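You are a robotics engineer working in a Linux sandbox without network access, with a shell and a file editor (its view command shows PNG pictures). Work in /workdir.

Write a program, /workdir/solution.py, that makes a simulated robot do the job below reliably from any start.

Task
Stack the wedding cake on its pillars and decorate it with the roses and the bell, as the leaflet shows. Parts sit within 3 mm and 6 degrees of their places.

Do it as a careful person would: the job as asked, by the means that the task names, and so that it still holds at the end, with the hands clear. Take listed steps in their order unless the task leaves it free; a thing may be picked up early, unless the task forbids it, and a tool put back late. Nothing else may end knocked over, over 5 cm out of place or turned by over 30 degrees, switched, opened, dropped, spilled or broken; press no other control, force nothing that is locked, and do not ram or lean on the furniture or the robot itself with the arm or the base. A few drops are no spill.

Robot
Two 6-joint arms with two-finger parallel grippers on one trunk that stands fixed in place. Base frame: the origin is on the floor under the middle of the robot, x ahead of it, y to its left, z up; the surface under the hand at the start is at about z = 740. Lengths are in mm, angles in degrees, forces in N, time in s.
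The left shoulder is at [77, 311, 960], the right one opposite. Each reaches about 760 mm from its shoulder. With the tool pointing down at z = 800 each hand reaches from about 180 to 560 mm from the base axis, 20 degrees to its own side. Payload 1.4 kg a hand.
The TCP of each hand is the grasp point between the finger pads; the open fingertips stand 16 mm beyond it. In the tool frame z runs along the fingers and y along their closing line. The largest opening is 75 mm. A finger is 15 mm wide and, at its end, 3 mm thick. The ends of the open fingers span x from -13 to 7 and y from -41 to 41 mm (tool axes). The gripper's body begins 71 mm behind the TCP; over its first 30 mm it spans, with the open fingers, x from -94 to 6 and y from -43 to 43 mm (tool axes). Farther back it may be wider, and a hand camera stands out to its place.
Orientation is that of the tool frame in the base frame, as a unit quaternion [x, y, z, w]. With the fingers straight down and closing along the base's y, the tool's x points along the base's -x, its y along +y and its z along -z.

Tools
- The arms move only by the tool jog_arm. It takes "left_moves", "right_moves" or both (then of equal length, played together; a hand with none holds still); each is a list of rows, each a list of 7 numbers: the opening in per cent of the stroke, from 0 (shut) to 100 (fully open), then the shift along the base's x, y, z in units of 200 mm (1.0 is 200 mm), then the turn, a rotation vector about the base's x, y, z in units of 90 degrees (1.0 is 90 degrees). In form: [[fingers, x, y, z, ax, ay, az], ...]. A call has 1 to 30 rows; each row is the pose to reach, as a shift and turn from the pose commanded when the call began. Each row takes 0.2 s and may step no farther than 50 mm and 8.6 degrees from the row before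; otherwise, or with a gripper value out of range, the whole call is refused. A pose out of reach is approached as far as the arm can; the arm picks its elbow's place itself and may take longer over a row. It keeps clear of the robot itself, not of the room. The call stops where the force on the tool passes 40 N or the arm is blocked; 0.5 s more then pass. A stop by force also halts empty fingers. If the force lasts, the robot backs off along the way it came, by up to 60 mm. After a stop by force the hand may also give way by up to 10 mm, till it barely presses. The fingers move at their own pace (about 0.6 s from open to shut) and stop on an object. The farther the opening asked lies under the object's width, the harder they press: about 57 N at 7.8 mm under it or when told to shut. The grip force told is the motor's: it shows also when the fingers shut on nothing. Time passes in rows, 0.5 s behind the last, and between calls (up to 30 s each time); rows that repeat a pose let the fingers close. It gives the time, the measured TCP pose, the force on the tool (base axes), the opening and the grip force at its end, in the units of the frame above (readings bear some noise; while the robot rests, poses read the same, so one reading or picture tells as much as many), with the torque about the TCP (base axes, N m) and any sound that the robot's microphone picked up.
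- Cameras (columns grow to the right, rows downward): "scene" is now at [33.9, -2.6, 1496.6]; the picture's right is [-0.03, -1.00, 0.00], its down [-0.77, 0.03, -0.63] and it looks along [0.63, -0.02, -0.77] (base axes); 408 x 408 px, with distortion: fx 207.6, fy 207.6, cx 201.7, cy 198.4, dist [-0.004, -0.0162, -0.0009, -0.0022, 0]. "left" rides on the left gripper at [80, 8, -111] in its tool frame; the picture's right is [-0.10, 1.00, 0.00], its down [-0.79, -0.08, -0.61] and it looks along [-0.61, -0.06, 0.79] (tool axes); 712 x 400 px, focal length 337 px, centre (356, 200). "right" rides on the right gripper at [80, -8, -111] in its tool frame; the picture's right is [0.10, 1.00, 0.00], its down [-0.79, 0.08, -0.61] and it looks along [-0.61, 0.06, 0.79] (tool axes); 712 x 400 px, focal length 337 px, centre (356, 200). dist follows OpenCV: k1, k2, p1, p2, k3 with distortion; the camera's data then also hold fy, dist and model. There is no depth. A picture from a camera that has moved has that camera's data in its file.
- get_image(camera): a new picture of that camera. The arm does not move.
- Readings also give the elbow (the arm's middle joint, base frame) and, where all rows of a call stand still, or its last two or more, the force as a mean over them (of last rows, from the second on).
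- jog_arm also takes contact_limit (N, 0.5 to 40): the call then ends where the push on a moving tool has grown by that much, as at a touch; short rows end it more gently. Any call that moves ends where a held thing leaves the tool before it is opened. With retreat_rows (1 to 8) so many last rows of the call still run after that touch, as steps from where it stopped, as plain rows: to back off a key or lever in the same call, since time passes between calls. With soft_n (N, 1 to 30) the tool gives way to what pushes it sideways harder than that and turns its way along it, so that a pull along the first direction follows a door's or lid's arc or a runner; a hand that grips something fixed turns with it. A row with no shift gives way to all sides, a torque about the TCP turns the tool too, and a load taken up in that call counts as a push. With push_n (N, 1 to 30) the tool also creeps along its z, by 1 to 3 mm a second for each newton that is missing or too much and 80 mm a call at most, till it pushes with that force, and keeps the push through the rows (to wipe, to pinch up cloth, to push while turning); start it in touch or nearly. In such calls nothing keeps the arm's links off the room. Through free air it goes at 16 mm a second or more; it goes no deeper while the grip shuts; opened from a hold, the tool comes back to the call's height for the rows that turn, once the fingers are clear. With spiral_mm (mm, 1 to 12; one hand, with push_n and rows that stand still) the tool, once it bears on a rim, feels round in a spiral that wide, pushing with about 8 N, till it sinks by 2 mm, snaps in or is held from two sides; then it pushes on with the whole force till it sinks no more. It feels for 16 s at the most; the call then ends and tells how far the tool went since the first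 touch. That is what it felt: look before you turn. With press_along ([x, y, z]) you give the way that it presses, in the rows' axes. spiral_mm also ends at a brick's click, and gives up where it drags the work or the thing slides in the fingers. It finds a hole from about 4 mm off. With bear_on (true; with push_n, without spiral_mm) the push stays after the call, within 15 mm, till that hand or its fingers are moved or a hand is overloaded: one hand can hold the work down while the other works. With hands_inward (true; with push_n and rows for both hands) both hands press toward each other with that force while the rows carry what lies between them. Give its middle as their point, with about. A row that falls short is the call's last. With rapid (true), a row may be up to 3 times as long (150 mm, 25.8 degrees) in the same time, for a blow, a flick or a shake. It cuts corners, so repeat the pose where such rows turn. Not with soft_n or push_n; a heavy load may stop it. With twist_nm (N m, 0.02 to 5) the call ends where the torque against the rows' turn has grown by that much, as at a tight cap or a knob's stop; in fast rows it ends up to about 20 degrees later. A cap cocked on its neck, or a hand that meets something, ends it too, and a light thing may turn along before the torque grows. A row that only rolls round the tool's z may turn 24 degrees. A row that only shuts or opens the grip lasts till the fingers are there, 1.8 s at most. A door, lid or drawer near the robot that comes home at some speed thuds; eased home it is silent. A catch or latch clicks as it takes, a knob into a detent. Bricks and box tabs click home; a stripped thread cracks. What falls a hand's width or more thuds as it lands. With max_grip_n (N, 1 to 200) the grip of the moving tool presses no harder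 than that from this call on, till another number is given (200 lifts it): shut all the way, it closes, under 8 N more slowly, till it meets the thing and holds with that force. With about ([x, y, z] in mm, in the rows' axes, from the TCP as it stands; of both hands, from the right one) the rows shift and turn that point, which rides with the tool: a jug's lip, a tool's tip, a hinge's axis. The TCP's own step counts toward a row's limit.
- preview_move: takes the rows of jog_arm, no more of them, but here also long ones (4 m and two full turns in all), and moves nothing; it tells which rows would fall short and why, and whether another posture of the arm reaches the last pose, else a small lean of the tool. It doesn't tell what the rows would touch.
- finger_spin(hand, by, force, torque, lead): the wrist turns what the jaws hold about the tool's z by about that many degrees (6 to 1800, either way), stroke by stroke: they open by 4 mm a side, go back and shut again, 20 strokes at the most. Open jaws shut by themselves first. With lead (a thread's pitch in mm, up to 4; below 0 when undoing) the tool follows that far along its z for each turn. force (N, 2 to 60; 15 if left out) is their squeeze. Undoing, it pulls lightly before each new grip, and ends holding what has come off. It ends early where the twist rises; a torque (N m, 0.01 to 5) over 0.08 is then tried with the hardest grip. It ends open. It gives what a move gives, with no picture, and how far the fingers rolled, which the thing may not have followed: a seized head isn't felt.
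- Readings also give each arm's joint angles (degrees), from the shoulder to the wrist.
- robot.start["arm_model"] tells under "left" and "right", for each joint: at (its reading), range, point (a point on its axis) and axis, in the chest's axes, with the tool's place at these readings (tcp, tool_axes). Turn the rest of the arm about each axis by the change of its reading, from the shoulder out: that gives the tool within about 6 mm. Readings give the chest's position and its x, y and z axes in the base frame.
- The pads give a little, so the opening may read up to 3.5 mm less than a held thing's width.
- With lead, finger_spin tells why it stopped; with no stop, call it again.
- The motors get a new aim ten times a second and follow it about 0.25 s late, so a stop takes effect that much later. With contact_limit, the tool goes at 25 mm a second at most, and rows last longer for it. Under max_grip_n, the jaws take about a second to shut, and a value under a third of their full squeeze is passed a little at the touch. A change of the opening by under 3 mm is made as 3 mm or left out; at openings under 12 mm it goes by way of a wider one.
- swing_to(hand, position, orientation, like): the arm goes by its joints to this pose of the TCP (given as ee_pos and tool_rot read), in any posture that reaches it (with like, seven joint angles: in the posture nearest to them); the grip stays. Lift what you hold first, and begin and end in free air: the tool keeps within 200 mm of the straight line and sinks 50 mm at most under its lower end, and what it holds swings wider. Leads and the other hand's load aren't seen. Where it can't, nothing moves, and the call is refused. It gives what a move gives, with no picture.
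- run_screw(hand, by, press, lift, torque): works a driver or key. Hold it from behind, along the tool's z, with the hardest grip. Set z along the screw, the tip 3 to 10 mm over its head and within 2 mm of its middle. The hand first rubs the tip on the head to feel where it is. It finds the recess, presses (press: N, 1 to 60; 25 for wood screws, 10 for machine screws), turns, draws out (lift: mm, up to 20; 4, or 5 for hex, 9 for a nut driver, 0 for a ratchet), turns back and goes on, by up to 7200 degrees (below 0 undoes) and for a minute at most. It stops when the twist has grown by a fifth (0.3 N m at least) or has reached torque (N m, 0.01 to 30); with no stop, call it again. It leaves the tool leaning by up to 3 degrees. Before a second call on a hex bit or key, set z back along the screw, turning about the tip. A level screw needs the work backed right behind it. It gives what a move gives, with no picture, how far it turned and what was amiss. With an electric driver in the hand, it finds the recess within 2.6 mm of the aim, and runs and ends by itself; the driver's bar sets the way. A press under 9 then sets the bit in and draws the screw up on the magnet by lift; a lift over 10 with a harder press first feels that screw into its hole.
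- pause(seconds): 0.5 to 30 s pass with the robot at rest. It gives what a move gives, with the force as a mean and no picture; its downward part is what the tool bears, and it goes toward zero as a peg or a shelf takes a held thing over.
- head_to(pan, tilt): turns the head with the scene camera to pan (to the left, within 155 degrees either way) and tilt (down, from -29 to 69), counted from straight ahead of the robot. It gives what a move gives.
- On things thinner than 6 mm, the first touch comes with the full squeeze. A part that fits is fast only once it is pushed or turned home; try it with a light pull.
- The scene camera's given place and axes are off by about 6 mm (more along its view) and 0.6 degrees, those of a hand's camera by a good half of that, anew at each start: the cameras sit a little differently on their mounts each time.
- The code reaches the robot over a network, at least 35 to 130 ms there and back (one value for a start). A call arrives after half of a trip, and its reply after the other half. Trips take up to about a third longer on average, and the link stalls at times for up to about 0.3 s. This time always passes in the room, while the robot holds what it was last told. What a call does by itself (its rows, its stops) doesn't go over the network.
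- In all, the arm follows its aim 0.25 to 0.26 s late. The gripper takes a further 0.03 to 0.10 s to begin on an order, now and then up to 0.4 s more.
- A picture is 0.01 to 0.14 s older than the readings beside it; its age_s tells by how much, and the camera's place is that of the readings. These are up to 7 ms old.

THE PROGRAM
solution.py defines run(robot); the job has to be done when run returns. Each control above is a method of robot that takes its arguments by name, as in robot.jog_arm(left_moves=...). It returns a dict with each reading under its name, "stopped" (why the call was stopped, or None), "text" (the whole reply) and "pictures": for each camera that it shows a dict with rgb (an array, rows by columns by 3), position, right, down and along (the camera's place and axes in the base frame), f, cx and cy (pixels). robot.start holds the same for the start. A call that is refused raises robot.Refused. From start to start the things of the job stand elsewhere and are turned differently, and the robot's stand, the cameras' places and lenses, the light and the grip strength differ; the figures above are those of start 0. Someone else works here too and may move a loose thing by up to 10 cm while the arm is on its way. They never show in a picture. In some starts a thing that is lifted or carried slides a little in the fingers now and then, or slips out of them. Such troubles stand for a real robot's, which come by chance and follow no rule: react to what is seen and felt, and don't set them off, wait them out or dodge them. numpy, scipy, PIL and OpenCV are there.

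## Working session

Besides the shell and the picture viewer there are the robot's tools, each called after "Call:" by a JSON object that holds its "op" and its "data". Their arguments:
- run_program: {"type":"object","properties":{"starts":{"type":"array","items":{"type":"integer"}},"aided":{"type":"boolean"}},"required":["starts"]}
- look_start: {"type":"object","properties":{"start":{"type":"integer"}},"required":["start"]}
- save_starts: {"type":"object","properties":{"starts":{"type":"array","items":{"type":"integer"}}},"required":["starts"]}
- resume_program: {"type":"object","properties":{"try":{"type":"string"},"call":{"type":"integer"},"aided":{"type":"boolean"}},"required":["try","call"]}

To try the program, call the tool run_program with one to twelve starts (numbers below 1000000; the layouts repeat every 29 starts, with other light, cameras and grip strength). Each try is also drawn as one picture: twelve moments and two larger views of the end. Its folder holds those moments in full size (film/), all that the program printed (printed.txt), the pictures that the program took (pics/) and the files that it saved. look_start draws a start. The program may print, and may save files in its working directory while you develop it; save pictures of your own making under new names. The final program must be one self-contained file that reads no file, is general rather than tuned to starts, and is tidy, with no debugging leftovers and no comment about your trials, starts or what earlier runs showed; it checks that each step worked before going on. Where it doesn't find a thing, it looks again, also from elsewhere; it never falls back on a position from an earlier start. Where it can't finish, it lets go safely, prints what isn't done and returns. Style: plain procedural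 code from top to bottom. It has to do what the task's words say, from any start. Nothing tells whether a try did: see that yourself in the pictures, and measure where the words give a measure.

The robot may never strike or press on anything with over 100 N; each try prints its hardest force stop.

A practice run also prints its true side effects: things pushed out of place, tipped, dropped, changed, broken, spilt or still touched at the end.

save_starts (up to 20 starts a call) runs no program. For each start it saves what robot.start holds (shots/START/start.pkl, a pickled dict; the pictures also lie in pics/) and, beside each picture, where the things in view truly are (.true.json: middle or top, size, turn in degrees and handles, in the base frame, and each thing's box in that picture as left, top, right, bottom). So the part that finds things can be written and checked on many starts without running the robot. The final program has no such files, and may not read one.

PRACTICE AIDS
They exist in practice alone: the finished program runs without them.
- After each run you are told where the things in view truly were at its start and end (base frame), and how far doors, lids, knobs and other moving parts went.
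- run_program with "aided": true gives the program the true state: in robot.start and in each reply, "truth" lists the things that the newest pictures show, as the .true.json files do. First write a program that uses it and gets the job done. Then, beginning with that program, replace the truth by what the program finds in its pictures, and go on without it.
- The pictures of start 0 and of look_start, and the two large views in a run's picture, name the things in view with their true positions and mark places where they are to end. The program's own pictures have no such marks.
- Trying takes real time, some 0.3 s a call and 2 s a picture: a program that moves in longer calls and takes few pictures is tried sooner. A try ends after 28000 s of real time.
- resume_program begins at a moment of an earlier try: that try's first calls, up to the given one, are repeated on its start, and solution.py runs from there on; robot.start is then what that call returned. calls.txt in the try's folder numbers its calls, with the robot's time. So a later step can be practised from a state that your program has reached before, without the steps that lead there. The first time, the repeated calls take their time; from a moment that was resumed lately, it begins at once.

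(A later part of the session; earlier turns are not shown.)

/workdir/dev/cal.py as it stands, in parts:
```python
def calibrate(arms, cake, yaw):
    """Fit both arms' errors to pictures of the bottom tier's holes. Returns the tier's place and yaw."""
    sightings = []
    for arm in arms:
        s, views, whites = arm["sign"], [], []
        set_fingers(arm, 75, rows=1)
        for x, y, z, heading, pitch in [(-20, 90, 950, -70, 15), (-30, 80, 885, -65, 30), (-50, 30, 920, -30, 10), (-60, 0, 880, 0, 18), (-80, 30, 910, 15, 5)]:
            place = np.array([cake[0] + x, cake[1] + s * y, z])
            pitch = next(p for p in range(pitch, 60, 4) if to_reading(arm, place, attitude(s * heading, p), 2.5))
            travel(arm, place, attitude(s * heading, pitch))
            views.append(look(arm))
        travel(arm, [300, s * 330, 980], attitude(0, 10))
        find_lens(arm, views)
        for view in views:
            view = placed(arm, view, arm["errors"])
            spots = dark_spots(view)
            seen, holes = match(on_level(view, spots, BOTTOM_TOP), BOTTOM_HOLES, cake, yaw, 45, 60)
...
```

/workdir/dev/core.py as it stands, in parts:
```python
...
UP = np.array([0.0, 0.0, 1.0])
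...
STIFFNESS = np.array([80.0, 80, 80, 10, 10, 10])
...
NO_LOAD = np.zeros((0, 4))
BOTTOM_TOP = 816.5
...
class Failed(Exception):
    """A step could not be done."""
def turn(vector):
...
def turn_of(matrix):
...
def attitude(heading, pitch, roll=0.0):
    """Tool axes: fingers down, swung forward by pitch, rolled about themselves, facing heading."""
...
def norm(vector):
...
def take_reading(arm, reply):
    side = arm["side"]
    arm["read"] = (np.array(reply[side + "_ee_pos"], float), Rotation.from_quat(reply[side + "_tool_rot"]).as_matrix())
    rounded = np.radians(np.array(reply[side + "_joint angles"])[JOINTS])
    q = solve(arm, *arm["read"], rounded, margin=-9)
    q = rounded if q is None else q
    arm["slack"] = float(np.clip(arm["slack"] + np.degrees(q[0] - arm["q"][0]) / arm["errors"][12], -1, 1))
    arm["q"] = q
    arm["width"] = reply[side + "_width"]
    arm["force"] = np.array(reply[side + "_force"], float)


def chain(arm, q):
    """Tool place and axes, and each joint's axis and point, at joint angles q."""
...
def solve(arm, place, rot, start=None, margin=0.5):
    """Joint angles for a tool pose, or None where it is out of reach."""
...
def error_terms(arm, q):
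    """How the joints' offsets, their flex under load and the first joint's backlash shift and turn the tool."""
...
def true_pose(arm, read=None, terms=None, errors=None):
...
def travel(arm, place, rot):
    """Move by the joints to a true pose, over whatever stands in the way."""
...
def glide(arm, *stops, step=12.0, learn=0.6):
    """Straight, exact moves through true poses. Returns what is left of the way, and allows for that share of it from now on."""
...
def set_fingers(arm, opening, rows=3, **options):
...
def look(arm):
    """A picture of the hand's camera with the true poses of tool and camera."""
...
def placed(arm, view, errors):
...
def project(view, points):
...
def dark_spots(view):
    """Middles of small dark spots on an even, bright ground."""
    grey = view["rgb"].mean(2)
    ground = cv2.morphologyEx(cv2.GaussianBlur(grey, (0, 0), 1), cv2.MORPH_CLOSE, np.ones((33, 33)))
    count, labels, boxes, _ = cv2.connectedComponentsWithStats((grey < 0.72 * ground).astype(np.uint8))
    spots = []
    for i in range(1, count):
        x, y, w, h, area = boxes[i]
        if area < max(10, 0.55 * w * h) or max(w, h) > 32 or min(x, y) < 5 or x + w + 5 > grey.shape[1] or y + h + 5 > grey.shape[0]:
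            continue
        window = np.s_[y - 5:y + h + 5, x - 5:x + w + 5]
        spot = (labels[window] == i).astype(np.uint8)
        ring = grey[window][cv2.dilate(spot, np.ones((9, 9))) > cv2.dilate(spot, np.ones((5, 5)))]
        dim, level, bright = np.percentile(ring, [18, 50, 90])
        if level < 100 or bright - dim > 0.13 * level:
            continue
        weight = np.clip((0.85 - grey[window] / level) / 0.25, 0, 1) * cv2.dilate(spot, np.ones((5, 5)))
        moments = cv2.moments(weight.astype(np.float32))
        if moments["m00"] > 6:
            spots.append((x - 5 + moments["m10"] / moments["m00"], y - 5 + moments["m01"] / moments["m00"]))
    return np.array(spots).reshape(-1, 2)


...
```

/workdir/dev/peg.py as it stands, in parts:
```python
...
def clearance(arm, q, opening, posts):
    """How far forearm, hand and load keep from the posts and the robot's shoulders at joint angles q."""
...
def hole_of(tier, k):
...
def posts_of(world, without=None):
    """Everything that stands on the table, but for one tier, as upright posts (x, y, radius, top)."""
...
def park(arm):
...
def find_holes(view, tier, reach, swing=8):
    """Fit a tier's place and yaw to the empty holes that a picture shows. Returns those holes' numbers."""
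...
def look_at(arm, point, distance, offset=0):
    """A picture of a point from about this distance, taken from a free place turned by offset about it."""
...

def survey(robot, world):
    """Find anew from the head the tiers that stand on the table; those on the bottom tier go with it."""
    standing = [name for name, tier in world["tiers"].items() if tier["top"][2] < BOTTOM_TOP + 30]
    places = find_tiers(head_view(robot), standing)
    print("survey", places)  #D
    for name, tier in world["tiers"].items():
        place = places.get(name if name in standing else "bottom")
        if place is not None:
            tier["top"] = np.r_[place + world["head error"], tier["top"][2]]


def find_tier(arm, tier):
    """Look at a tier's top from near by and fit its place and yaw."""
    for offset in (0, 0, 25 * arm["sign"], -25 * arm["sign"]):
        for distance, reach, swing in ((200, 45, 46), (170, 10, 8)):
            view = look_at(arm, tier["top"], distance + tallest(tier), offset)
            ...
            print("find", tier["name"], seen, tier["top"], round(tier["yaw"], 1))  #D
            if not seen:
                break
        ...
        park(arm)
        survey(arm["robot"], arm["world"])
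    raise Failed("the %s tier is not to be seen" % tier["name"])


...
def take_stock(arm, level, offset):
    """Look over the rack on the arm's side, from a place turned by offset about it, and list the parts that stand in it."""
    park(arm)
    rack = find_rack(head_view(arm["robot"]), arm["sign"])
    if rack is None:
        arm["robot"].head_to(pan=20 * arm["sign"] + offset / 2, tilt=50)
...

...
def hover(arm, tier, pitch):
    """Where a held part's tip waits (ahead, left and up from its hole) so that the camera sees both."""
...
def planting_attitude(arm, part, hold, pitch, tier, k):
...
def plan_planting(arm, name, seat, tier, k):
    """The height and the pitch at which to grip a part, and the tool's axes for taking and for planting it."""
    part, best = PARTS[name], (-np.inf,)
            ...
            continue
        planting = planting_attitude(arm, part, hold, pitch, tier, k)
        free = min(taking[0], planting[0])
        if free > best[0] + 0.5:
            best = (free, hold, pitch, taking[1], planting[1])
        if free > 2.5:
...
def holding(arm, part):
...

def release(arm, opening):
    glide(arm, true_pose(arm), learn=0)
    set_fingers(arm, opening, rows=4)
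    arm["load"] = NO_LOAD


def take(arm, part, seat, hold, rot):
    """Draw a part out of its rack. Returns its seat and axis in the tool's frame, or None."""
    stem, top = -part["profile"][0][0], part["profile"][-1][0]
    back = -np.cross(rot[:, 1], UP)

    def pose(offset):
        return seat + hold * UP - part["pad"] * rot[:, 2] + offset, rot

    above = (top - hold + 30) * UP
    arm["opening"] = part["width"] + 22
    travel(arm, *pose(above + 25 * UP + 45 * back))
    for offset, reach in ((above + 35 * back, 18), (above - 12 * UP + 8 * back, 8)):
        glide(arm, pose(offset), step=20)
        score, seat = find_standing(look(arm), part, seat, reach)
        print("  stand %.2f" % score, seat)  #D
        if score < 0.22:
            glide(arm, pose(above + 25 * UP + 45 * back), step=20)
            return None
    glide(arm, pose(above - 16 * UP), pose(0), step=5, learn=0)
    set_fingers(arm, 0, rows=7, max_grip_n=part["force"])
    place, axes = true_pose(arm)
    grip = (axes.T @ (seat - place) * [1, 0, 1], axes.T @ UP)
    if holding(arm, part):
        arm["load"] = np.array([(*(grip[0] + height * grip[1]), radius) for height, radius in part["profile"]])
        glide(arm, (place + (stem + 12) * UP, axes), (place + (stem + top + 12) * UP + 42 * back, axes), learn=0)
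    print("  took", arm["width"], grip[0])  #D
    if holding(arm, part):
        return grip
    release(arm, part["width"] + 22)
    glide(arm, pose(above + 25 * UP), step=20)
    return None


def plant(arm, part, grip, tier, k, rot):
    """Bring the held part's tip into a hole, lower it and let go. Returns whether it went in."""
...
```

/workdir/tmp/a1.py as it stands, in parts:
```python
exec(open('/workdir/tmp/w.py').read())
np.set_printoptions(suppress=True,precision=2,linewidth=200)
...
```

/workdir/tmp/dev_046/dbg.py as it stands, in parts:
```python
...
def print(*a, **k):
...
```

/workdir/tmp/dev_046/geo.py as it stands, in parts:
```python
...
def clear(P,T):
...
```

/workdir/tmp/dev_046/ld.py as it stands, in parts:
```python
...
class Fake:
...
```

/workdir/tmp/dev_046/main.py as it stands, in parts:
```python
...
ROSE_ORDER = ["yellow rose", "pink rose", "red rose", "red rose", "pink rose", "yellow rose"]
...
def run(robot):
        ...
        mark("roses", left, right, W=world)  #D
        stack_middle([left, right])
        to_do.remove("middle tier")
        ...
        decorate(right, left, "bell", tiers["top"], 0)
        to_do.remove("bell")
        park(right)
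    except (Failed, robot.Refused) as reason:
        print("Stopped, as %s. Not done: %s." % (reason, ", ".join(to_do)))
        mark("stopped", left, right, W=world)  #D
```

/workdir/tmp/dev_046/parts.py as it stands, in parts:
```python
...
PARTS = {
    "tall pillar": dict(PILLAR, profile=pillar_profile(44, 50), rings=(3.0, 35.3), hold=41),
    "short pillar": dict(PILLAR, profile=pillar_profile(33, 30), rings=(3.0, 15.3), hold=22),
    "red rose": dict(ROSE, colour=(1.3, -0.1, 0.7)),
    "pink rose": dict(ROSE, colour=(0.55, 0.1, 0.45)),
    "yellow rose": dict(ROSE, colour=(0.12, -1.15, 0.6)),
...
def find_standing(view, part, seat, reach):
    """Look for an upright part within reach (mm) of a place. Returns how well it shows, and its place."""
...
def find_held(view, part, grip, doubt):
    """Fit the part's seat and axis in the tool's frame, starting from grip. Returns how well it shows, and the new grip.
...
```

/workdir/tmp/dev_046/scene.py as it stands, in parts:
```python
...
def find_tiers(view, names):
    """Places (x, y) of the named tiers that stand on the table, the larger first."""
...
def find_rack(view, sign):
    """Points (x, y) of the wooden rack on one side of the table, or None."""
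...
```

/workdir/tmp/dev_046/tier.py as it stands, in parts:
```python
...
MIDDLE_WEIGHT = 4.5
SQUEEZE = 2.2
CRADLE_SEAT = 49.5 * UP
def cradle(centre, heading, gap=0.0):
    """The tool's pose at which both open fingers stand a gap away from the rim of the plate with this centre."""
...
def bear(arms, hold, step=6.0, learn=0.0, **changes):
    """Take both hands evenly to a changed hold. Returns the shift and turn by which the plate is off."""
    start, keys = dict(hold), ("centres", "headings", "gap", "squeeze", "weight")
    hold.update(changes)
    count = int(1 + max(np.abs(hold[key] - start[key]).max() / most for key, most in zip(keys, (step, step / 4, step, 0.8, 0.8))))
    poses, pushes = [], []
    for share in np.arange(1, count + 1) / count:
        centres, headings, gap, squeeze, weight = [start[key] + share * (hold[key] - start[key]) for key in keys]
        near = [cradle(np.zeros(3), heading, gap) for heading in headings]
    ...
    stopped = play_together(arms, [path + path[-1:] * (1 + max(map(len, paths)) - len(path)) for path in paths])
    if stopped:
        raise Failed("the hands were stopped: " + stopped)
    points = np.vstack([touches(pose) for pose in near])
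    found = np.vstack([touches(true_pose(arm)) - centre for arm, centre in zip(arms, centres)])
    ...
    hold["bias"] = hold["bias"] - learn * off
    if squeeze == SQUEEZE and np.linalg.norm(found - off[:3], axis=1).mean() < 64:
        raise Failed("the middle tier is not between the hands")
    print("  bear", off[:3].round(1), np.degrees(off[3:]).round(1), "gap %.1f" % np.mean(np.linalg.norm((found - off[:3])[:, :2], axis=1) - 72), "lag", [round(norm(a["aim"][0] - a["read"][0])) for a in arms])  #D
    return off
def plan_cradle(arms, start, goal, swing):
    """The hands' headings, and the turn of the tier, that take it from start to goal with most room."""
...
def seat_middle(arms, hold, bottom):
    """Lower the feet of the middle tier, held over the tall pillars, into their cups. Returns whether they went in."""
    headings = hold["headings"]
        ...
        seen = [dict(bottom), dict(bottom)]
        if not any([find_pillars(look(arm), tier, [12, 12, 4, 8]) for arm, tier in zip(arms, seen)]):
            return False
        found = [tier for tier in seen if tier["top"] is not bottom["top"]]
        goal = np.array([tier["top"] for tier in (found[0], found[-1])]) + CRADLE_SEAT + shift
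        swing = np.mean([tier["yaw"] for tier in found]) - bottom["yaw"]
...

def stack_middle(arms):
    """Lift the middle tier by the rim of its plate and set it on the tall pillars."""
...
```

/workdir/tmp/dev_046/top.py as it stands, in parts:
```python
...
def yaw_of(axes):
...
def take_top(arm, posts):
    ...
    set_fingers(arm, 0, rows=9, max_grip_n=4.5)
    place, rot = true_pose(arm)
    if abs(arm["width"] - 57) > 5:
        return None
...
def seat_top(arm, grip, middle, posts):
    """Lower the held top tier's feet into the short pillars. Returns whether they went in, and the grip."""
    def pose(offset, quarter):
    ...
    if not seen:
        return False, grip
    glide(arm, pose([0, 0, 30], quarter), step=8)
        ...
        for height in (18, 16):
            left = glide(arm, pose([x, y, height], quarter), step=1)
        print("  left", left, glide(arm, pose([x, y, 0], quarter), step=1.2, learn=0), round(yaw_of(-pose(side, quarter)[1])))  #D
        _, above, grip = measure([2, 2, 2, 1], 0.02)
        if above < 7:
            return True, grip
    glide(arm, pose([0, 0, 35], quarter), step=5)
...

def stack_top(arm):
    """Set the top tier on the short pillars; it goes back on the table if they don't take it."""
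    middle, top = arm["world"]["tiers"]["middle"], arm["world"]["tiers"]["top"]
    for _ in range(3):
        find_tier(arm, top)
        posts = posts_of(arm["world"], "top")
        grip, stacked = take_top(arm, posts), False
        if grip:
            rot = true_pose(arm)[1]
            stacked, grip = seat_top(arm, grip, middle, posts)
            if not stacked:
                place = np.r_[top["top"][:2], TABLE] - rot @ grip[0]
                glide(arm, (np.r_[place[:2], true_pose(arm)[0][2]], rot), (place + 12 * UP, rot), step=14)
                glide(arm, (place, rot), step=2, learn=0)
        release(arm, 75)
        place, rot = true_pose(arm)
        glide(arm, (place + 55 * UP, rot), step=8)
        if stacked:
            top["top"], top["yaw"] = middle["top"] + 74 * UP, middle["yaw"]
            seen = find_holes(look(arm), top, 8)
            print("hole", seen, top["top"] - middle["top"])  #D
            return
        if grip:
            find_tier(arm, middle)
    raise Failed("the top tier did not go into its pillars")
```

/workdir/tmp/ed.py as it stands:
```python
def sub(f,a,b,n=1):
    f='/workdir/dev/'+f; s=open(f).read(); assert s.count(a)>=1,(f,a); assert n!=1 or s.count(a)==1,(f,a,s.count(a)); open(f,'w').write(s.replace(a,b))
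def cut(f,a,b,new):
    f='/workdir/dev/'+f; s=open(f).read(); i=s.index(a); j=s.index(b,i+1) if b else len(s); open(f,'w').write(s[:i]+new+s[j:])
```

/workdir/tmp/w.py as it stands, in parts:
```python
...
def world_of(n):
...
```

View /workdir/tmp/m.png

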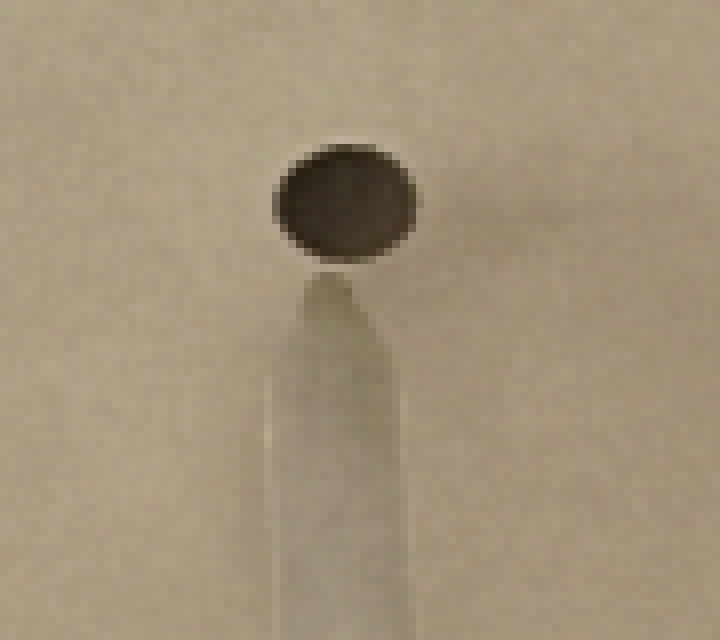

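```bash
cd /workdir; python3 - <<'E'
exec(open('/workdir/tmp/ed.py').read())
sub('core.py','bright - dim > 0.13 * level','bright - dim > 0.2 * level')
cut('peg.py','def release(arm',None,'''def release(arm, opening):
    glide(arm, true_pose(arm), learn=0)
    set_fingers(arm, opening, rows=4)
    arm["load"] = NO_LOAD


def take(arm, name, seat, hold, rot):
    """Draw a part out of its rack. Returns its seat and axis in the tool's frame, or None."""
    part = PARTS[name]
    stem, top = -part["profile"][0][0], part["profile"][-1][0]
    back = -np.cross(rot[:, 1], UP)

    def pose(offset):
        return seat + hold * UP - part["pad"] * rot[:, 2] + offset, rot

    above = (top - hold + 30) * UP
    arm["opening"] = part["width"] + 22
    travel(arm, *pose(above + 25 * UP + 45 * back))
    for offset, reach in ((above + 35 * back, 18), (above - 12 * UP + 8 * back, 8)):
        glide(arm, pose(offset), step=20)
        score, seat = find_standing(look(arm), part, seat, reach)
        print("  stand %.2f" % score, seat)  #D
        if score < 0.3:
            glide(arm, pose(above + 25 * UP + 45 * back), step=20)
            return None
    glide(arm, pose(above - 16 * UP), pose(0), step=5, learn=0)
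    set_fingers(arm, 0, rows=7, max_grip_n=part["force"])
    place, axes = arm["taken at"] = true_pose(arm)
    grip = (axes.T @ (seat - place) * [1, 0, 1], axes.T @ UP)
    if holding(arm, part):
        arm["load"] = np.array([(*(grip[0] + height * grip[1]), radius) for height, radius in part["profile"]])
        glide(arm, (place + (stem + 12) * UP, axes), (place + (stem + top + 12) * UP + 42 * back, axes), learn=0)
    print("  took", arm["width"], grip[0])  #D
    if holding(arm, part):
        return grip
    release(arm, part["width"] + 22)
    glide(arm, pose(above + 25 * UP), step=20)
    return None


def put_back(arm, part):
    """Lower the held part into the rack where it stood, and let go."""
    place, rot = arm["taken at"]
    stem, top = -part["profile"][0][0], part["profile"][-1][0]
    travel(arm, place + (stem + top + 8) * UP - 42 * np.cross(rot[:, 1], UP), rot)
    for height, step in ((stem + 12, 6), (stem + 8, 1), (stem + 4, 1), (0, 1.5)):
        glide(arm, (place + height * UP, rot), step=step)
    release(arm, part["width"] + 22)
    glide(arm, (place + (top + 12) * UP, rot))


def plant(arm, part, grip, tier, k, rot):
    """Bring the held part's tip into a hole, lower it and let go. Returns whether it went in."""
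    stem, top = -part["profile"][0][0], part["profile"][-1][0]

    def pose(offset):
        axes = turn(np.cross(rot @ grip[1], UP)) @ rot
        return hole_of(tier, k) + offset - axes @ (grip[0] - stem * grip[1]), axes

    def tip():
        place, axes = true_pose(arm)
        return place + axes @ (grip[0] - stem * grip[1]) - hole_of(tier, k)

    sight = grip[0] - stem * grip[1] - arm["lens"]
    ray = rot @ sight / norm(sight)
    ahead, aside = np.cross(rot[:, 1], UP), rot[:, 1]
    waiting = np.c_[ahead, aside, UP] @ hover(arm, tier, np.degrees(np.arccos(-rot[2, 2])))
    high, low = waiting[2], 0.057 * norm(sight) / norm(ray[:2])
    grip = (grip[0] - sight / norm(sight) * arm["depth"] / ray[2], grip[1])
    travel(arm, *pose(waiting))
    for attempt, (short, beside) in enumerate([(1, 0), (1, 0), (1, 0), (2.2, 0), (1, 0.8), (1, -0.8), (0, 0), (2.2, 0.8), (2.2, -0.8)]):
        view = look(arm)
        score, grip = find_held(view, part, grip, 3 if part["rings"] and attempt < 2 else 0.3)
        seen = find_holes(view, tier, 8) or attempt == 0 and find_holes(view, tier, 20)
        print("  held %.2f" % score, grip[0], grip[1] * 57.3, view["tipfit"], "holes", seen, hole_of(tier, k), arm["width"])  #D
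        if not holding(arm, part) or score < 0.12 or not seen and (attempt == 0 or low > high):
            break
        aim = beside * aside - short * ahead
        if attempt == 0:
            glide(arm, pose(aim + high * UP), step=15)
        elif not seen:
            low += 6
        else:
            for height in np.linspace(low, 4, 4)[1:]:
                glide(arm, pose(aim + height * UP), step=0.7)
            start = tip()  #D
            glide(arm, pose(aim - 5.5 * UP), step=0.7, learn=0)
            if tip()[2] < -2.5:
                glide(arm, pose(tip() * [1, 1, 0] - 14 * UP), step=2, learn=0)
            touch = tip()
            print("  start", start @ np.c_[ahead, aside, UP], "touch", touch @ np.c_[ahead, aside, UP])  #D
            if touch[2] < -8:
                glide(arm, pose(touch * [1, 1, 0] - (stem - 1) * UP), step=4, learn=0)
                print("  rest", tip() + stem * UP)  #D
                release(arm, part["width"] + 10)
                place, axes = true_pose(arm)
                lift = max(high, top + 14) + 16 - (place[2] - tier["top"][2])
                glide(arm, (place + lift * UP, axes), (place + (lift + 10) * UP + (waiting @ ahead) * 0.4 * ahead, axes), step=15)
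                return True
            deeper = np.clip(touch[2] + 1.5, -3, 3)
            grip = (grip[0] - sight / norm(sight) * deeper / ray[2], grip[1])
            arm["depth"] = np.clip(arm["depth"] + 0.7 * deeper, -4, 4)
            glide(arm, pose(aim + (low + 8) * UP), learn=0)
        glide(arm, pose(aim + low * UP), step=4)
    place, axes = true_pose(arm)
    glide(arm, (place + max(high - tip()[2], 1) * UP, axes), learn=0)
    return False


def fetch(arm, name, tier, k):
    """Take a part from its rack so that it can go into a tier's hole. Returns the grip, and its height and pitch."""
    stock = arm["world"]["stock"]
    for offset in (0, 0, 0, 20, -20):
        if name not in [other for other, _ in stock[arm["side"]]]:
            take_stock(arm, PARTS[name]["rack"], offset)
        seats = [seat for other, seat in stock[arm["side"]] if other == name]
        if seats:
            seat = max(seats, key=lambda seat: norm(seat - arm["points"][0]))
            hold, pitch, rot = plan_planting(arm, name, seat, tier, k)
            grip = take(arm, name, seat, hold, rot)
            stock[arm["side"]] = [item for item in stock[arm["side"]] if grip and item[1] is not seat]
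            if grip:
                return grip, hold, pitch
    raise Failed("no %s could be taken" % name)


def decorate(arm, helper, name, tier, k):
    """Take a part from its rack and plant it in a tier's hole. The helper looks for the tier if it has gone astray."""
    part = PARTS[name]
    grip, hold, pitch = fetch(arm, name, tier, k)
    try:
        for attempt in range(3):
            rot = planting_attitude(arm, part, hold, pitch, tier, k)[1]
            if rot is not None and plant(arm, part, grip, tier, k, rot):
                break
            if not holding(arm, part) or attempt == 2:
                raise Failed("the %s did not go in" % name)
            park(arm)
            find_tier(helper, tier)
            park(helper)
    finally:
        if len(arm["load"]) and holding(arm, part):
            put_back(arm, part)
    view = look(arm)
    seen = find_holes(view, tier, 8)
    score, seat = find_standing(view, part, hole_of(tier, k), 8)
    print("  check %.2f" % score, seat - hole_of(tier, k), k in seen)  #D
    if k in seen and score < 0.1:
        raise Failed("the %s does not stand in its hole" % name)
    tier["filled"][k] = name
''')
sub('peg.py','best = (free, hold, pitch, taking[1], planting[1])','best = (free, hold, pitch, taking[1])')
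sub('peg.py','"""The height and the pitch at which to grip a part, and the tool\'s axes for taking and for planting it."""','"""The height and the pitch at which to grip a part so that it can be planted, and the tool\'s axes for taking it."""')
sub('peg.py','''        planting = planting_attitude(arm, part, hold, pitch, tier, k)
        free = min(taking[0], planting[0])
''','''        free = min(taking[0], planting_attitude(arm, part, hold, pitch, tier, k)[0])
''')
E
grep -h 'stand' runs/046*/dbg.txt runs/044*/printed.txt | awk '{print $2}' | sort -n | head -20 | tr '\n' ' '; echo; grep -h 'held' runs/046*/dbg.txt runs/044*/printed.txt | awk '{print $2}' | sort -n | head -20 | tr '\n' ' '; echo;  grep -h 'check' runs/046*/dbg.txt runs/044*/printed.txt | awk '{print $2}' | sort -n | head -20 | tr '\n' ' '; echo; grep -h 'stock' runs/046*/dbg.txt runs/044*/printed.txt | awk '{print $(NF-3),$2}' | sort -n | head -12 | tr '\n' ' '; grep -h 'rest' runs/046*/dbg.txt runs/044*/printed.txt | tr -d '[]' | awk '{print $4}' | sort -n | tr '\n' ' '
```

```text
0.22 0.39 0.41 0.41 0.41 0.41 0.42 0.44 0.45 0.46 0.47 0.47 0.48 0.48 0.49 0.49 0.50 0.50 0.50 0.51 
0.18 0.19 0.20 0.24 0.25 0.25 0.27 0.28 0.28 0.28 0.29 0.30 0.30 0.31 0.32 0.32 0.33 0.33 0.33 0.33 
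0.12 0.17 0.20 0.21 0.21 0.22 0.22 0.22 0.23 0.24 0.24 0.24 0.25 0.25 0.26 0.27 0.28 0.28 0.28 0.28 
[ bell [ bell [ bell [ bell [ bell [ bell [ bell [ bell [ pink [ pink [ pink [ pink -6.49 -6.03 -4.95 -4.4 -3.11 -3.01 -2.99 -2.84 -2.75 -2.54 -2.53 -2.44 -2.38 -2.3 -2.18 -2.13 -2. -1.9 -1.89 -1.84 -1.83 -1.79 -1.76 -1.73 -1.7 -1.68 -1.6 -1.45 -1.35 -1.35 -1.3 -1.2 -1.2 -1.05 -1.03 -1. -0.97 -0.95 -0.89 -0.88 -0.84 -0.78 -0.73 -0.71 -0.7 -0.67 -0.65 -0.59 -0.58 -0.55 -0.48 -0.47 -0.43 -0.41 -0.37 -0.36 -0.31 -0.3 -0.25 -0.24 -0.21 -0.19 -0.17 -0.16 -0.16 -0.13 -0.12 -0.11 -0.09 -0.07 -0.04 0.09 0.18 0.18 0.19 0.22 0.24 0.36 0.37 0.37 0.41 0.44 0.44 0.47 0.71 0.78 0.84 1. 1.02 1.57 2.39 
```

```bash
cd /workdir; grep -B2 -A3 'stand 0.22' runs/046*/dbg.txt runs/044*/printed.txt | cut -c1-200;  grep -B5 -A3 'held 0.1[0-9]' runs/046*/dbg.txt runs/044*/printed.txt | cut -c1-200; grep -B3 -A1 -e 'rest.*-[456]\.[0-9]*\]' runs/046*/dbg.txt runs/044*/printed.txt | cut -c1-200
```

```text
runs/046_start18/dbg.txt-  stock tall pillar 0.58 [661. 171. 790.]
runs/046_start18/dbg.txt-plan tall pillar 1 room 0.3 hold 23 pitch 48 [-4, -48]
runs/046_start18/dbg.txt:  stand 0.22 [685.93 120.73 784.42]
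runs/046_start18/dbg.txt-  stand 0.42 [683.55 121.05 784.42]
runs/046_start18/dbg.txt-  took 15.3 [13.72  0.   13.51]
runs/046_start18/dbg.txt-  held 0.28 [13.78 -0.41 11.88] [-44.63   0.74 -35.93] (0.95, array([ 5.19, -4.44])) holes [1, 8, 9] [423.74 -98.98 817.28] 15.3
runs/044_start3/printed.txt-  check 0.12 [0.56 0.13 0.  ] False
runs/044_start3/printed.txt-plan tall pillar 3 room 8.0 hold 41 pitch 12 [-8, -47]
runs/044_start3/printed.txt-  stand 0.55 [546.12 234.39 792.57]
runs/044_start3/printed.txt-  stand 0.56 [546.12 234.39 792.57]
runs/044_start3/printed.txt-  took 17.6 [ 7.98 -0.   37.34]
runs/044_start3/printed.txt:  held 0.19 [ 6.82 -1.01 37.24] [-12.24   1.72 -55.95] (0.97, array([-0.31, -1.44])) holes [3, 4, 5, 6, 7, 8] [365.75 -24.95 816.66] 17.6
runs/044_start3/printed.txt:  held 0.18 [ 6.36 -1.04 38.29] [-12.46   1.73 -55.9 ] (0.93, array([-0.56, -1.19])) holes [3, 4, 5, 6, 7, 8] [365.58 -24.65 816.74] 17.6
runs/044_start3/printed.txt-  start [-0.49  0.41 -1.67] touch [ -0.25  -0.85 -11.66]
runs/044_start3/printed.txt-  rest [-0.31 -0.56 -0.24]
runs/044_start3/printed.txt-  check 0.17 [ 0.87 -0.7   0.  ] False
runs/046_start11/dbg.txt-  held 0.33 [12.31 -0.1  25.  ] [-37.52  -0.27 -43.31] (0.89, array([ 0.44, -4.69])) holes [1, 9] [505.19 -95.33 816.21] 16.4
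runs/046_start11/dbg.txt-  held 0.32 [11.76 -0.42 27.04] [-38.42  -0.54 -42.51] (0.92, array([-1.56, -2.44])) holes [1, 9] [504.92 -95.23 815.9 ] 16.4
runs/046_start11/dbg.txt-  start [-1.24  0.57 -2.23] touch [  1.63   0.28 -11.56]
runs/046_start11/dbg.txt:  rest [-1.05  1.88 -4.95]
runs/046_start11/dbg.txt-  check 0.36 [ 0.17 -0.17  0.  ] False
--
runs/046_start18/dbg.txt-  start [1.12 0.49 1.44] touch [ 0.73  0.61 -2.17]
runs/046_start18/dbg.txt-  held 0.33 [ 7.81  0.69 26.27] [-31.07  -0.08 -48.14] (0.8, array([-2.06, -8.31])) holes [0] [393.76 -66.31 994.09] 22.2
runs/046_start18/dbg.txt-  start [ 0.23 -0.32  0.24] touch [  0.99   0.69 -13.98]
runs/046_start18/dbg.txt:  rest [-1.19 -1.31 -6.03]
runs/046_start18/dbg.txt-  check 0.62 [2.67 1.05 0.  ] False
--
runs/044_start10/printed.txt-  start [-1.57 -0.96 -1.21] touch [ 0.78 -0.88  2.72]
runs/044_start10/printed.txt-  held 0.52 [-2.54 -0.46 20.75] [ -7.73   2.06 -56.74] (0.97, array([-0.44,  0.44])) holes [5, 6] [396.39  29.2  817.09] 25.8
runs/044_start10/printed.txt-  start [ 1.12  0.62 -0.13] touch [ -0.51   0.47 -11.45]
runs/044_start10/printed.txt:  rest [-0.15 -0.33 -6.49]
runs/044_start10/printed.txt-  check 0.59 [-1.19  0.84  0.  ] False
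```

```bash
cd /workdir; python3 - <<'E'
exec(open('/workdir/tmp/ed.py').read())
sub('peg.py','for offset, reach in ((above + 35 * back, 18), (above - 12 * UP + 8 * back, 8)):','for offset, reach, least in ((above + 35 * back, 18, 0.15), (above - 12 * UP + 8 * back, 8, 0.27)):')
sub('peg.py','        if score < 0.3:','        if score < least:')
sub('peg.py','score < 0.12 or','score < 0.08 or')
sub('cal.py','pitch = next(p for p in range(pitch, 60, 4) if to_reading(arm, place, attitude(s * heading, p), 2.5))','pitch = next((p for p in range(pitch, 60, 4) if to_reading(arm, place, attitude(s * heading, p), 2.5)), 60)')
cut('peg.py','def survey(','def find_tier(','''def survey(view, world):
    """Find again, in a picture from the head, tiers that were moved; those on the bottom tier go with it."""
    standing = [name for name, tier in world["tiers"].items() if tier["top"][2] < BOTTOM_TOP + 30]
    places = find_tiers(view, standing)
    print("survey", places)  #D
    for name, tier in world["tiers"].items():
        place = places.get(name if name in standing else "bottom")
        if place is not None and norm(place + world["head error"] - tier["top"][:2]) > 12:
            print("> moved", name, tier["top"], place + world["head error"])  #D
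            tier["top"] = np.r_[place + world["head error"], tier["top"][2]]


''')
sub('peg.py','survey(arm["robot"], arm["world"])','survey(head_view(arm["robot"]), arm["world"])')
sub('peg.py','''    rack = find_rack(head_view(arm["robot"]), arm["sign"])
''','''    view = head_view(arm["robot"])
    survey(view, arm["world"])
    rack = find_rack(view, arm["sign"])
''')
# middle tier
sub('tier.py','''    start, keys = dict(hold), ("centres", "headings", "gap", "squeeze", "weight")
    hold.update(changes)
    count = int(1 + max(np.abs(hold[key] - start[key]).max() / most for key, most in zip(keys, (step, step / 4, step, 0.8, 0.8))))''',
'''    goal, keys = dict(hold, **changes), ("centres", "headings", "gap", "squeeze", "weight")
    count = int(1 + max(np.abs(goal[key] - hold[key]).max() / most for key, most in zip(keys, (step, step / 4, step, 0.8, 0.8))))''')
sub('tier.py','[start[key] + share * (hold[key] - start[key]) for key in keys]','[hold[key] + share * (goal[key] - hold[key]) for key in keys]')
sub('tier.py','''    if stopped:
        raise Failed("the hands were stopped: " + stopped)
''','''    hold.update(changes)
    if stopped:
        raise Failed("the hands were stopped: " + stopped)
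''')
sub('tier.py','''    if squeeze == SQUEEZE and np.linalg.norm(found - off[:3], axis=1).mean() < 64:
        raise Failed("the middle tier is not between the hands")
''','''    hold["has plate"] = np.linalg.norm(found - off[:3], axis=1).mean() > 64
''')
sub('tier.py','''        if not any([find_pillars(look(arm), tier, [12, 12, 4, 8]) for arm, tier in zip(arms, seen)]):
            return False
        found = [tier for tier in seen if tier["top"] is not bottom["top"]]
''','''        found = [tier for arm, tier in zip(arms, seen) if find_pillars(look(arm), tier, [12, 12, 4, 8])]
        if not found or not hold["has plate"]:
            return False
''')
cut('tier.py','def stack_middle(',None,'''def carry_middle(arms, centres, headings, turned, bottom):
    """Lift the middle tier, which each hand has seen at one of centres, and leave it on the tall pillars or else where it stood.

    Returns whether it is on the pillars.
    """
    over = np.array([bottom["top"] + CRADLE_SEAT + 32 * UP] * 2)
    raised = np.c_[centres[:, :2], over[:, 2]]
    hold = {"centres": centres + 130 * UP, "headings": headings, "gap": 12, "squeeze": 0, "weight": 0, "bias": np.zeros(6)}
    bear(arms, hold, 15, 0.8, centres=centres + 14 * UP, gap=10)
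    stacked = False
    try:
        bear(arms, hold, 3, centres=centres)
        bear(arms, hold, 3, gap=0)
        bear(arms, hold, squeeze=SQUEEZE)
        if hold["has plate"]:
            bear(arms, hold, weight=MIDDLE_WEIGHT)
            bear(arms, hold, 3, 0.8, centres=centres + 15 * UP)
        if hold["has plate"]:
            bear(arms, hold, 6, 0.8, centres=raised)
            bear(arms, hold, 6, 0.8, centres=over, headings=headings + turned)
            stacked = seat_middle(arms, hold, bottom)
    finally:
        if not stacked and norm(hold["centres"] - centres) > 30:
            bear(arms, hold, 3, centres=np.c_[hold["centres"][:, :2], over[:, 2]])
            bear(arms, hold, 6, 0.8, centres=raised, headings=headings)
            bear(arms, hold, 6, 0.8, centres=centres + 12 * UP)
        if not stacked:
            bear(arms, hold, 1.5, centres=centres)
        bear(arms, hold, weight=0)
        bear(arms, hold, squeeze=0)
        bear(arms, hold, 3, gap=12)
        bear(arms, hold, 10, centres=hold["centres"] + 71 * UP, gap=14)
    return stacked


def stack_middle(left, right):
    """Set the middle tier on the tall pillars, with both hands at the rim of its plate."""
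    arms, world = [left, right], left["world"]
    bottom, middle = world["tiers"]["bottom"], world["tiers"]["middle"]
    for _ in range(3):
        find_tier(left, middle)
        seen = [dict(middle)]
        park(left)
        find_tier(right, middle)
        seen.append(dict(middle))
        headings, turned = plan_cradle(arms, middle["top"] - 55 * UP, bottom["top"] + CRADLE_SEAT, bottom["yaw"] - middle["yaw"])
        for k in (1, 0):
            travel(arms[k], *cradle(seen[k]["top"] + 75 * UP, headings[k], 12))
        there = all(len(find_holes(look(arm), tier, 12)) >= 3 for arm, tier in zip(arms, seen))
        print("hover", there, [tier["top"] for tier in seen])  #D
        stacked = there and carry_middle(arms, np.array([tier["top"] for tier in seen]) - 55 * UP, headings, turned, bottom)
        if stacked:
            middle["top"], middle["yaw"] = bottom["top"] + 104 * UP, bottom["yaw"]
        park(right)
        if stacked:
            find_tier(left, middle)
            print("middle on", middle["top"] - bottom["top"], middle["yaw"] - bottom["yaw"])  #D
            return
        park(left)
        survey(head_view(left["robot"]), world)
        find_tier(right, bottom)
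        park(right)
    raise Failed("the middle tier did not go into its pillars")
''')
sub('main.py','stack_middle([left, right])','stack_middle(left, right)')
# top tier
sub('top.py','''            left = glide(arm, pose([x, y, height], quarter), step=1)
        print("  left", left, glide(arm, pose([x, y, 0], quarter), step=1.2, learn=0), round(yaw_of(-pose(side, quarter)[1])))  #D
''','''            glide(arm, pose([x, y, height], quarter), step=1)
        glide(arm, pose([x, y, 0], quarter), step=1.2, learn=0)
''')
cut('top.py','def stack_top(',None,'''def stack_top(arm):
    """Set the top tier on the short pillars; it goes back on the table if they don't take it."""
    middle, top = arm["world"]["tiers"]["middle"], arm["world"]["tiers"]["top"]
    for _ in range(3):
        find_tier(arm, top)
        posts = posts_of(arm["world"], "top")
        grip, stacked = take_top(arm, posts), False
        try:
            stacked = grip and seat_top(arm, grip, middle, posts)
        finally:
            if grip and not stacked:
                place, rot = arm["taken at"]
                glide(arm, (np.r_[place[:2], true_pose(arm)[0][2]], rot), (place + 12 * UP, rot), step=14)
                glide(arm, (place, rot), step=2, learn=0)
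            release(arm, 75)
            place, rot = true_pose(arm)
            glide(arm, (place + 55 * UP, rot), step=8)
        if stacked:
            top["top"], top["yaw"] = middle["top"] + 74 * UP, middle["yaw"]
            if not find_holes(look(arm), top, 8):
                find_tier(arm, top)
            print("hole", top["top"] - middle["top"])  #D
            return
        if grip:
            find_tier(arm, middle)
    raise Failed("the top tier did not go into its pillars")
''')
sub('top.py','''    place, rot = true_pose(arm)
    if abs(arm["width"] - 57) > 5:''','''    place, rot = arm["taken at"] = true_pose(arm)
    if abs(arm["width"] - 57) > 5:''')
sub('top.py','Returns whether they went in, and the grip."""','Returns whether they went in."""')
sub('top.py','return False, grip','return False',0)
sub('top.py','return True, grip','return True')
sub('main.py','''        to_do.remove("bell")
        park(right)
''','''        to_do.remove("bell")
''')
sub('main.py','''        mark("stopped", left, right, W=world)  #D
''','''        mark("stopped", left, right, W=world)  #D
    park(right)
    park(left)
''')
E
cat > tmp/kin.py <<'E'
# kinematic dry run of the whole program on saved layouts, with the pictures replaced by the truth
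exec(open('/workdir/tmp/w.py').read())
import builtins, traceback
np.set_printoptions(suppress=True,precision=1,linewidth=200)
out=[]
def print(*a,**k): out.append(' '.join(map(str,a)))
def mark(*a,**k): pass
class Kin:
    class Refused(Exception): pass
    def __init__(s): s.start=Fake(0).start; s.state={k:v for k,v in s.start.items()}; s.arms={}; s.worst=(99,); s.rows=0
    def head_to(s,**k): pass
    def jog_arm(s,**k):
        for side in('left','right'):
            rows=k.get(side+'_moves')
            if not rows: continue
            a=s.arms[side]; p0,r0=a['aim']; q=a['q']; last=(p0,r0); s.rows+=len(rows)
            for r in rows:
                p=p0+200*np.array(r[1:4]); R_=turn(np.array(r[4:])*np.pi/2)@r0
                if norm(p-last[0])>50 or np.degrees(norm(turn_of(R_@last[1].T)))>8.6: raise s.Refused('step')
                last=(p,R_)
                if norm(a['push'][:3])==0:
                    q2=solve(a,p,R_,q,margin=0)
                    if q2 is None: out.append('SHORT %s %s'%(p,sys._getframe(4).f_code.co_name))
                    else: q=q2
                    fn=[sys._getframe(i).f_code.co_name for i in range(2,6)]
                    if 'travel' in fn[:2]:
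                        c=clearance(a,q,a['opening'],posts_of(a['world']))
                        if c<s.worst[0]: s.worst=(round(c,1),fn,p)
            if norm(a['push'][:3])>0: q=s.goal[side]
            p,R_=chain(a,q)[:2]
            s.state[side+'_ee_pos']=p; s.state[side+'_tool_rot']=Rotation.from_matrix(R_).as_quat()
            s.state[side+'_joint angles']=np.insert(np.degrees(q),2,0); s.state[side+'_width']=max(a['opening'],s.width)
        s.state['stopped']=None
        return s.state
_to=to_reading
def to_reading(arm,*a,**k):
    g=_to(arm,*a,**k)
    if g is not None: K.goal[arm['side']]=g[2]
    return g
def look(arm):
    return placed(arm,{'read':arm['read'],'terms':error_terms(arm,arm['q']),'f':337,'middle':np.array([356,200]),'tipfit':0},arm['errors'])
def head_view(robot): return None
def survey(*a): pass
def find_holes(view,tier,reach,swing=8):
    px=project(view,[hole_of(tier,k) for k in range(len(tier['holes']))])
    seen=[k for k in range(len(px)) if k not in tier['filled'] and 12<px[k,1]<388 and 12<px[k,0]<700]
    f=sys._getframe(1)
    if f.f_code.co_name=='plant' and f.f_locals['k'] not in seen: out.append('UNSEEN %s %s %s'%(f.f_locals['k'],f.f_locals['attempt'],px[f.f_locals['k']]))
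    return seen if len(seen)>=(1 if reach<25 else min(3,len(px))) else []
def find_pillars(*a): return True
def find_standing(view,part,seat,reach): K.width=part['width']-1; return 0.6,seat+(RS.uniform(-4,4,3)*[1,1,0] if reach>10 else 0)
def find_held(view,part,grip,doubt):
    sw=turn(np.radians(RS.uniform(-1.5,1.5,3)*[1,1,0])); return 0.5,(sw@grip[0]+RS.uniform(-1,1,3),sw@grip[1])
def find_top(view,base,yaw=None):
    return 0.5,base,((TR['tiers']['top']['yaw']+22.5)%45-22.5 if yaw is None else yaw)
def foot_score(view,base,yaw): return -abs((yaw-TR['tiers']['top']['yaw']+45)%90-45)
_take_top=take_top
def take_top(*a): K.width=56; return _take_top(*a)
def take_stock(arm,level,offset):
    park(arm); W=arm['world']; side=arm['side']; W['racks'][side]=TR['racks'][side]
    look_at(arm,np.mean([s for _,s in TR['stock'][side]],0),270,offset); W['stock'][side]=list(TR['stock'][side])
def prepare(robot,world,left,right):
    K.arms={'left':left,'right':right}; world['head error']=np.zeros(2)
    for a in(left,right): a['errors'][:6]=RS.randn(6)*[0.6,0.5,0.3,1.8,1.8,1.8]; park(a)
    world['tiers'].update(copy.deepcopy(TR['tiers']))
_plan=plan_cradle
for arg in sys.argv[1:]:
    n,seed=map(int,arg.split(':')); RS=np.random.RandomState(seed*100+n); out.clear(); t0=time.time()
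    TR=world_of(n)
    if seed:
        for t in TR['tiers'].values(): t['top'][:2]+=RS.uniform(-10,10,2); t['yaw']+=RS.uniform(-5,5) if t['name']=='bottom' else RS.uniform(-45,45)
        for side in TR['stock']:
            d=np.r_[RS.uniform(-10,10,2),0]; TR['stock'][side]=[(a,b+d) for a,b in TR['stock'][side]]; TR['racks'][side]=[(*(np.array(p[:2])+d[:2]),*p[2:]) for p in TR['racks'][side]]
        st=TR['stock']['right']; idx=[i for i,(a,b) in enumerate(st) if a!='bell']
        for i,a in zip(idx,RS.permutation(ROSE_ORDER)): st[i]=(a,st[i][1])
    K=Kin(); K.width=0; K.goal={}
    try: run(K)
    except Exception: out.append('Stopped '+traceback.format_exc()[-400:])
    plans=[o.split() for o in out if o.startswith('plan')]
    builtins.print(arg,' '.join('%s/%s'%(p[p.index('room')+1],p[p.index('pitch')+1]) for p in plans),'|',K.worst[0],K.worst[1][2:],round(time.time()-t0),K.rows)
    for o in out:
        if o.startswith(('Stopped','SHORT','UNSEEN','cradle')): builtins.print('    ',o.replace('np.float64',''))
    sys.stdout.flush()
E
timeout 550 python3 tmp/kin.py 9:0 10:0
```

```text
9:0 8.0/27 8.0/21 8.0/18 8.0/12 3.9/12 2.8/6 | 13.5 ['plant', 'decorate'] 14 931
     Stopped, as the right arm cannot reach [389.   8. 919.]. Not done: roses, middle tier, short pillars, top tier, bell.
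10:0 8.0/33 8.0/27 8.0/27 8.0/18 3.8/21 2.8/30 3.9/15 3.7/6 2.7/6 4.5/6 | 13.7 ['plant', 'decorate'] 34 1960
     UNSEEN 1 1 [340.5  11.9]
     cradle ((9.0), array([-86.,  86.]), (15.0), (10.0))
     Stopped, as the hands were stopped: fell short. Not done: middle tier, short pillars, top tier, bell.
```

```bash
cd /workdir; python3 - <<'E'
s=open('tmp/kin.py').read()
s=s.replace("                if norm(a['push'][:3])==0:","                if True:").replace("            if norm(a['push'][:3])>0: q=s.goal[side]\n","").replace("def mark(*a,**k): pass","def mark(*a,**k): pass\nSTIFFNESS=STIFFNESS*1e4")
s=s.replace("    if g is not None: K.goal[arm['side']]=g[2]\n","    if g is None and sys._getframe(1).f_code.co_name in('travel','guided'): out.append('SHORT q %s heading %.0f pitch %.0f %s'%(np.degrees(arm['q']),np.degrees(np.arctan2(-a[1][0,1],a[1][1,1])),np.degrees(np.arccos(-a[1][2,2])),[sys._getframe(i).f_code.co_name for i in range(1,4)]))\n")
open('tmp/kin.py','w').write(s)
E
timeout 550 python3 tmp/kin.py 9:0 & timeout 550 python3 tmp/kin.py 10:0; wait
```

```text
9:0 8.0/27 8.0/21 8.0/18 8.0/12 3.9/12 2.8/6 | 13.5 ['plant', 'decorate'] 14 931
     SHORT q [ 6.8 50.1 62.6 64.3 93.6 46.2] heading 143 pitch 6 ['travel', 'plant', 'decorate']
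     Stopped, as the right arm cannot reach [389.   8. 919.]. Not done: roses, middle tier, short pillars, top tier, bell.
10:0 8.0/33 8.0/27 8.0/27 8.0/18 3.8/21 2.8/30 3.9/15 3.7/6 2.7/6 4.5/6 6.7/39 6.5/36 6.3/33 6.0/27 8.0/33 | 13.7 ['plant', 'decorate'] 61 2964
     UNSEEN 1 1 [340.5  11.9]
     cradle ((9.0), array([-86.,  86.]), (15.0), (10.0))
```

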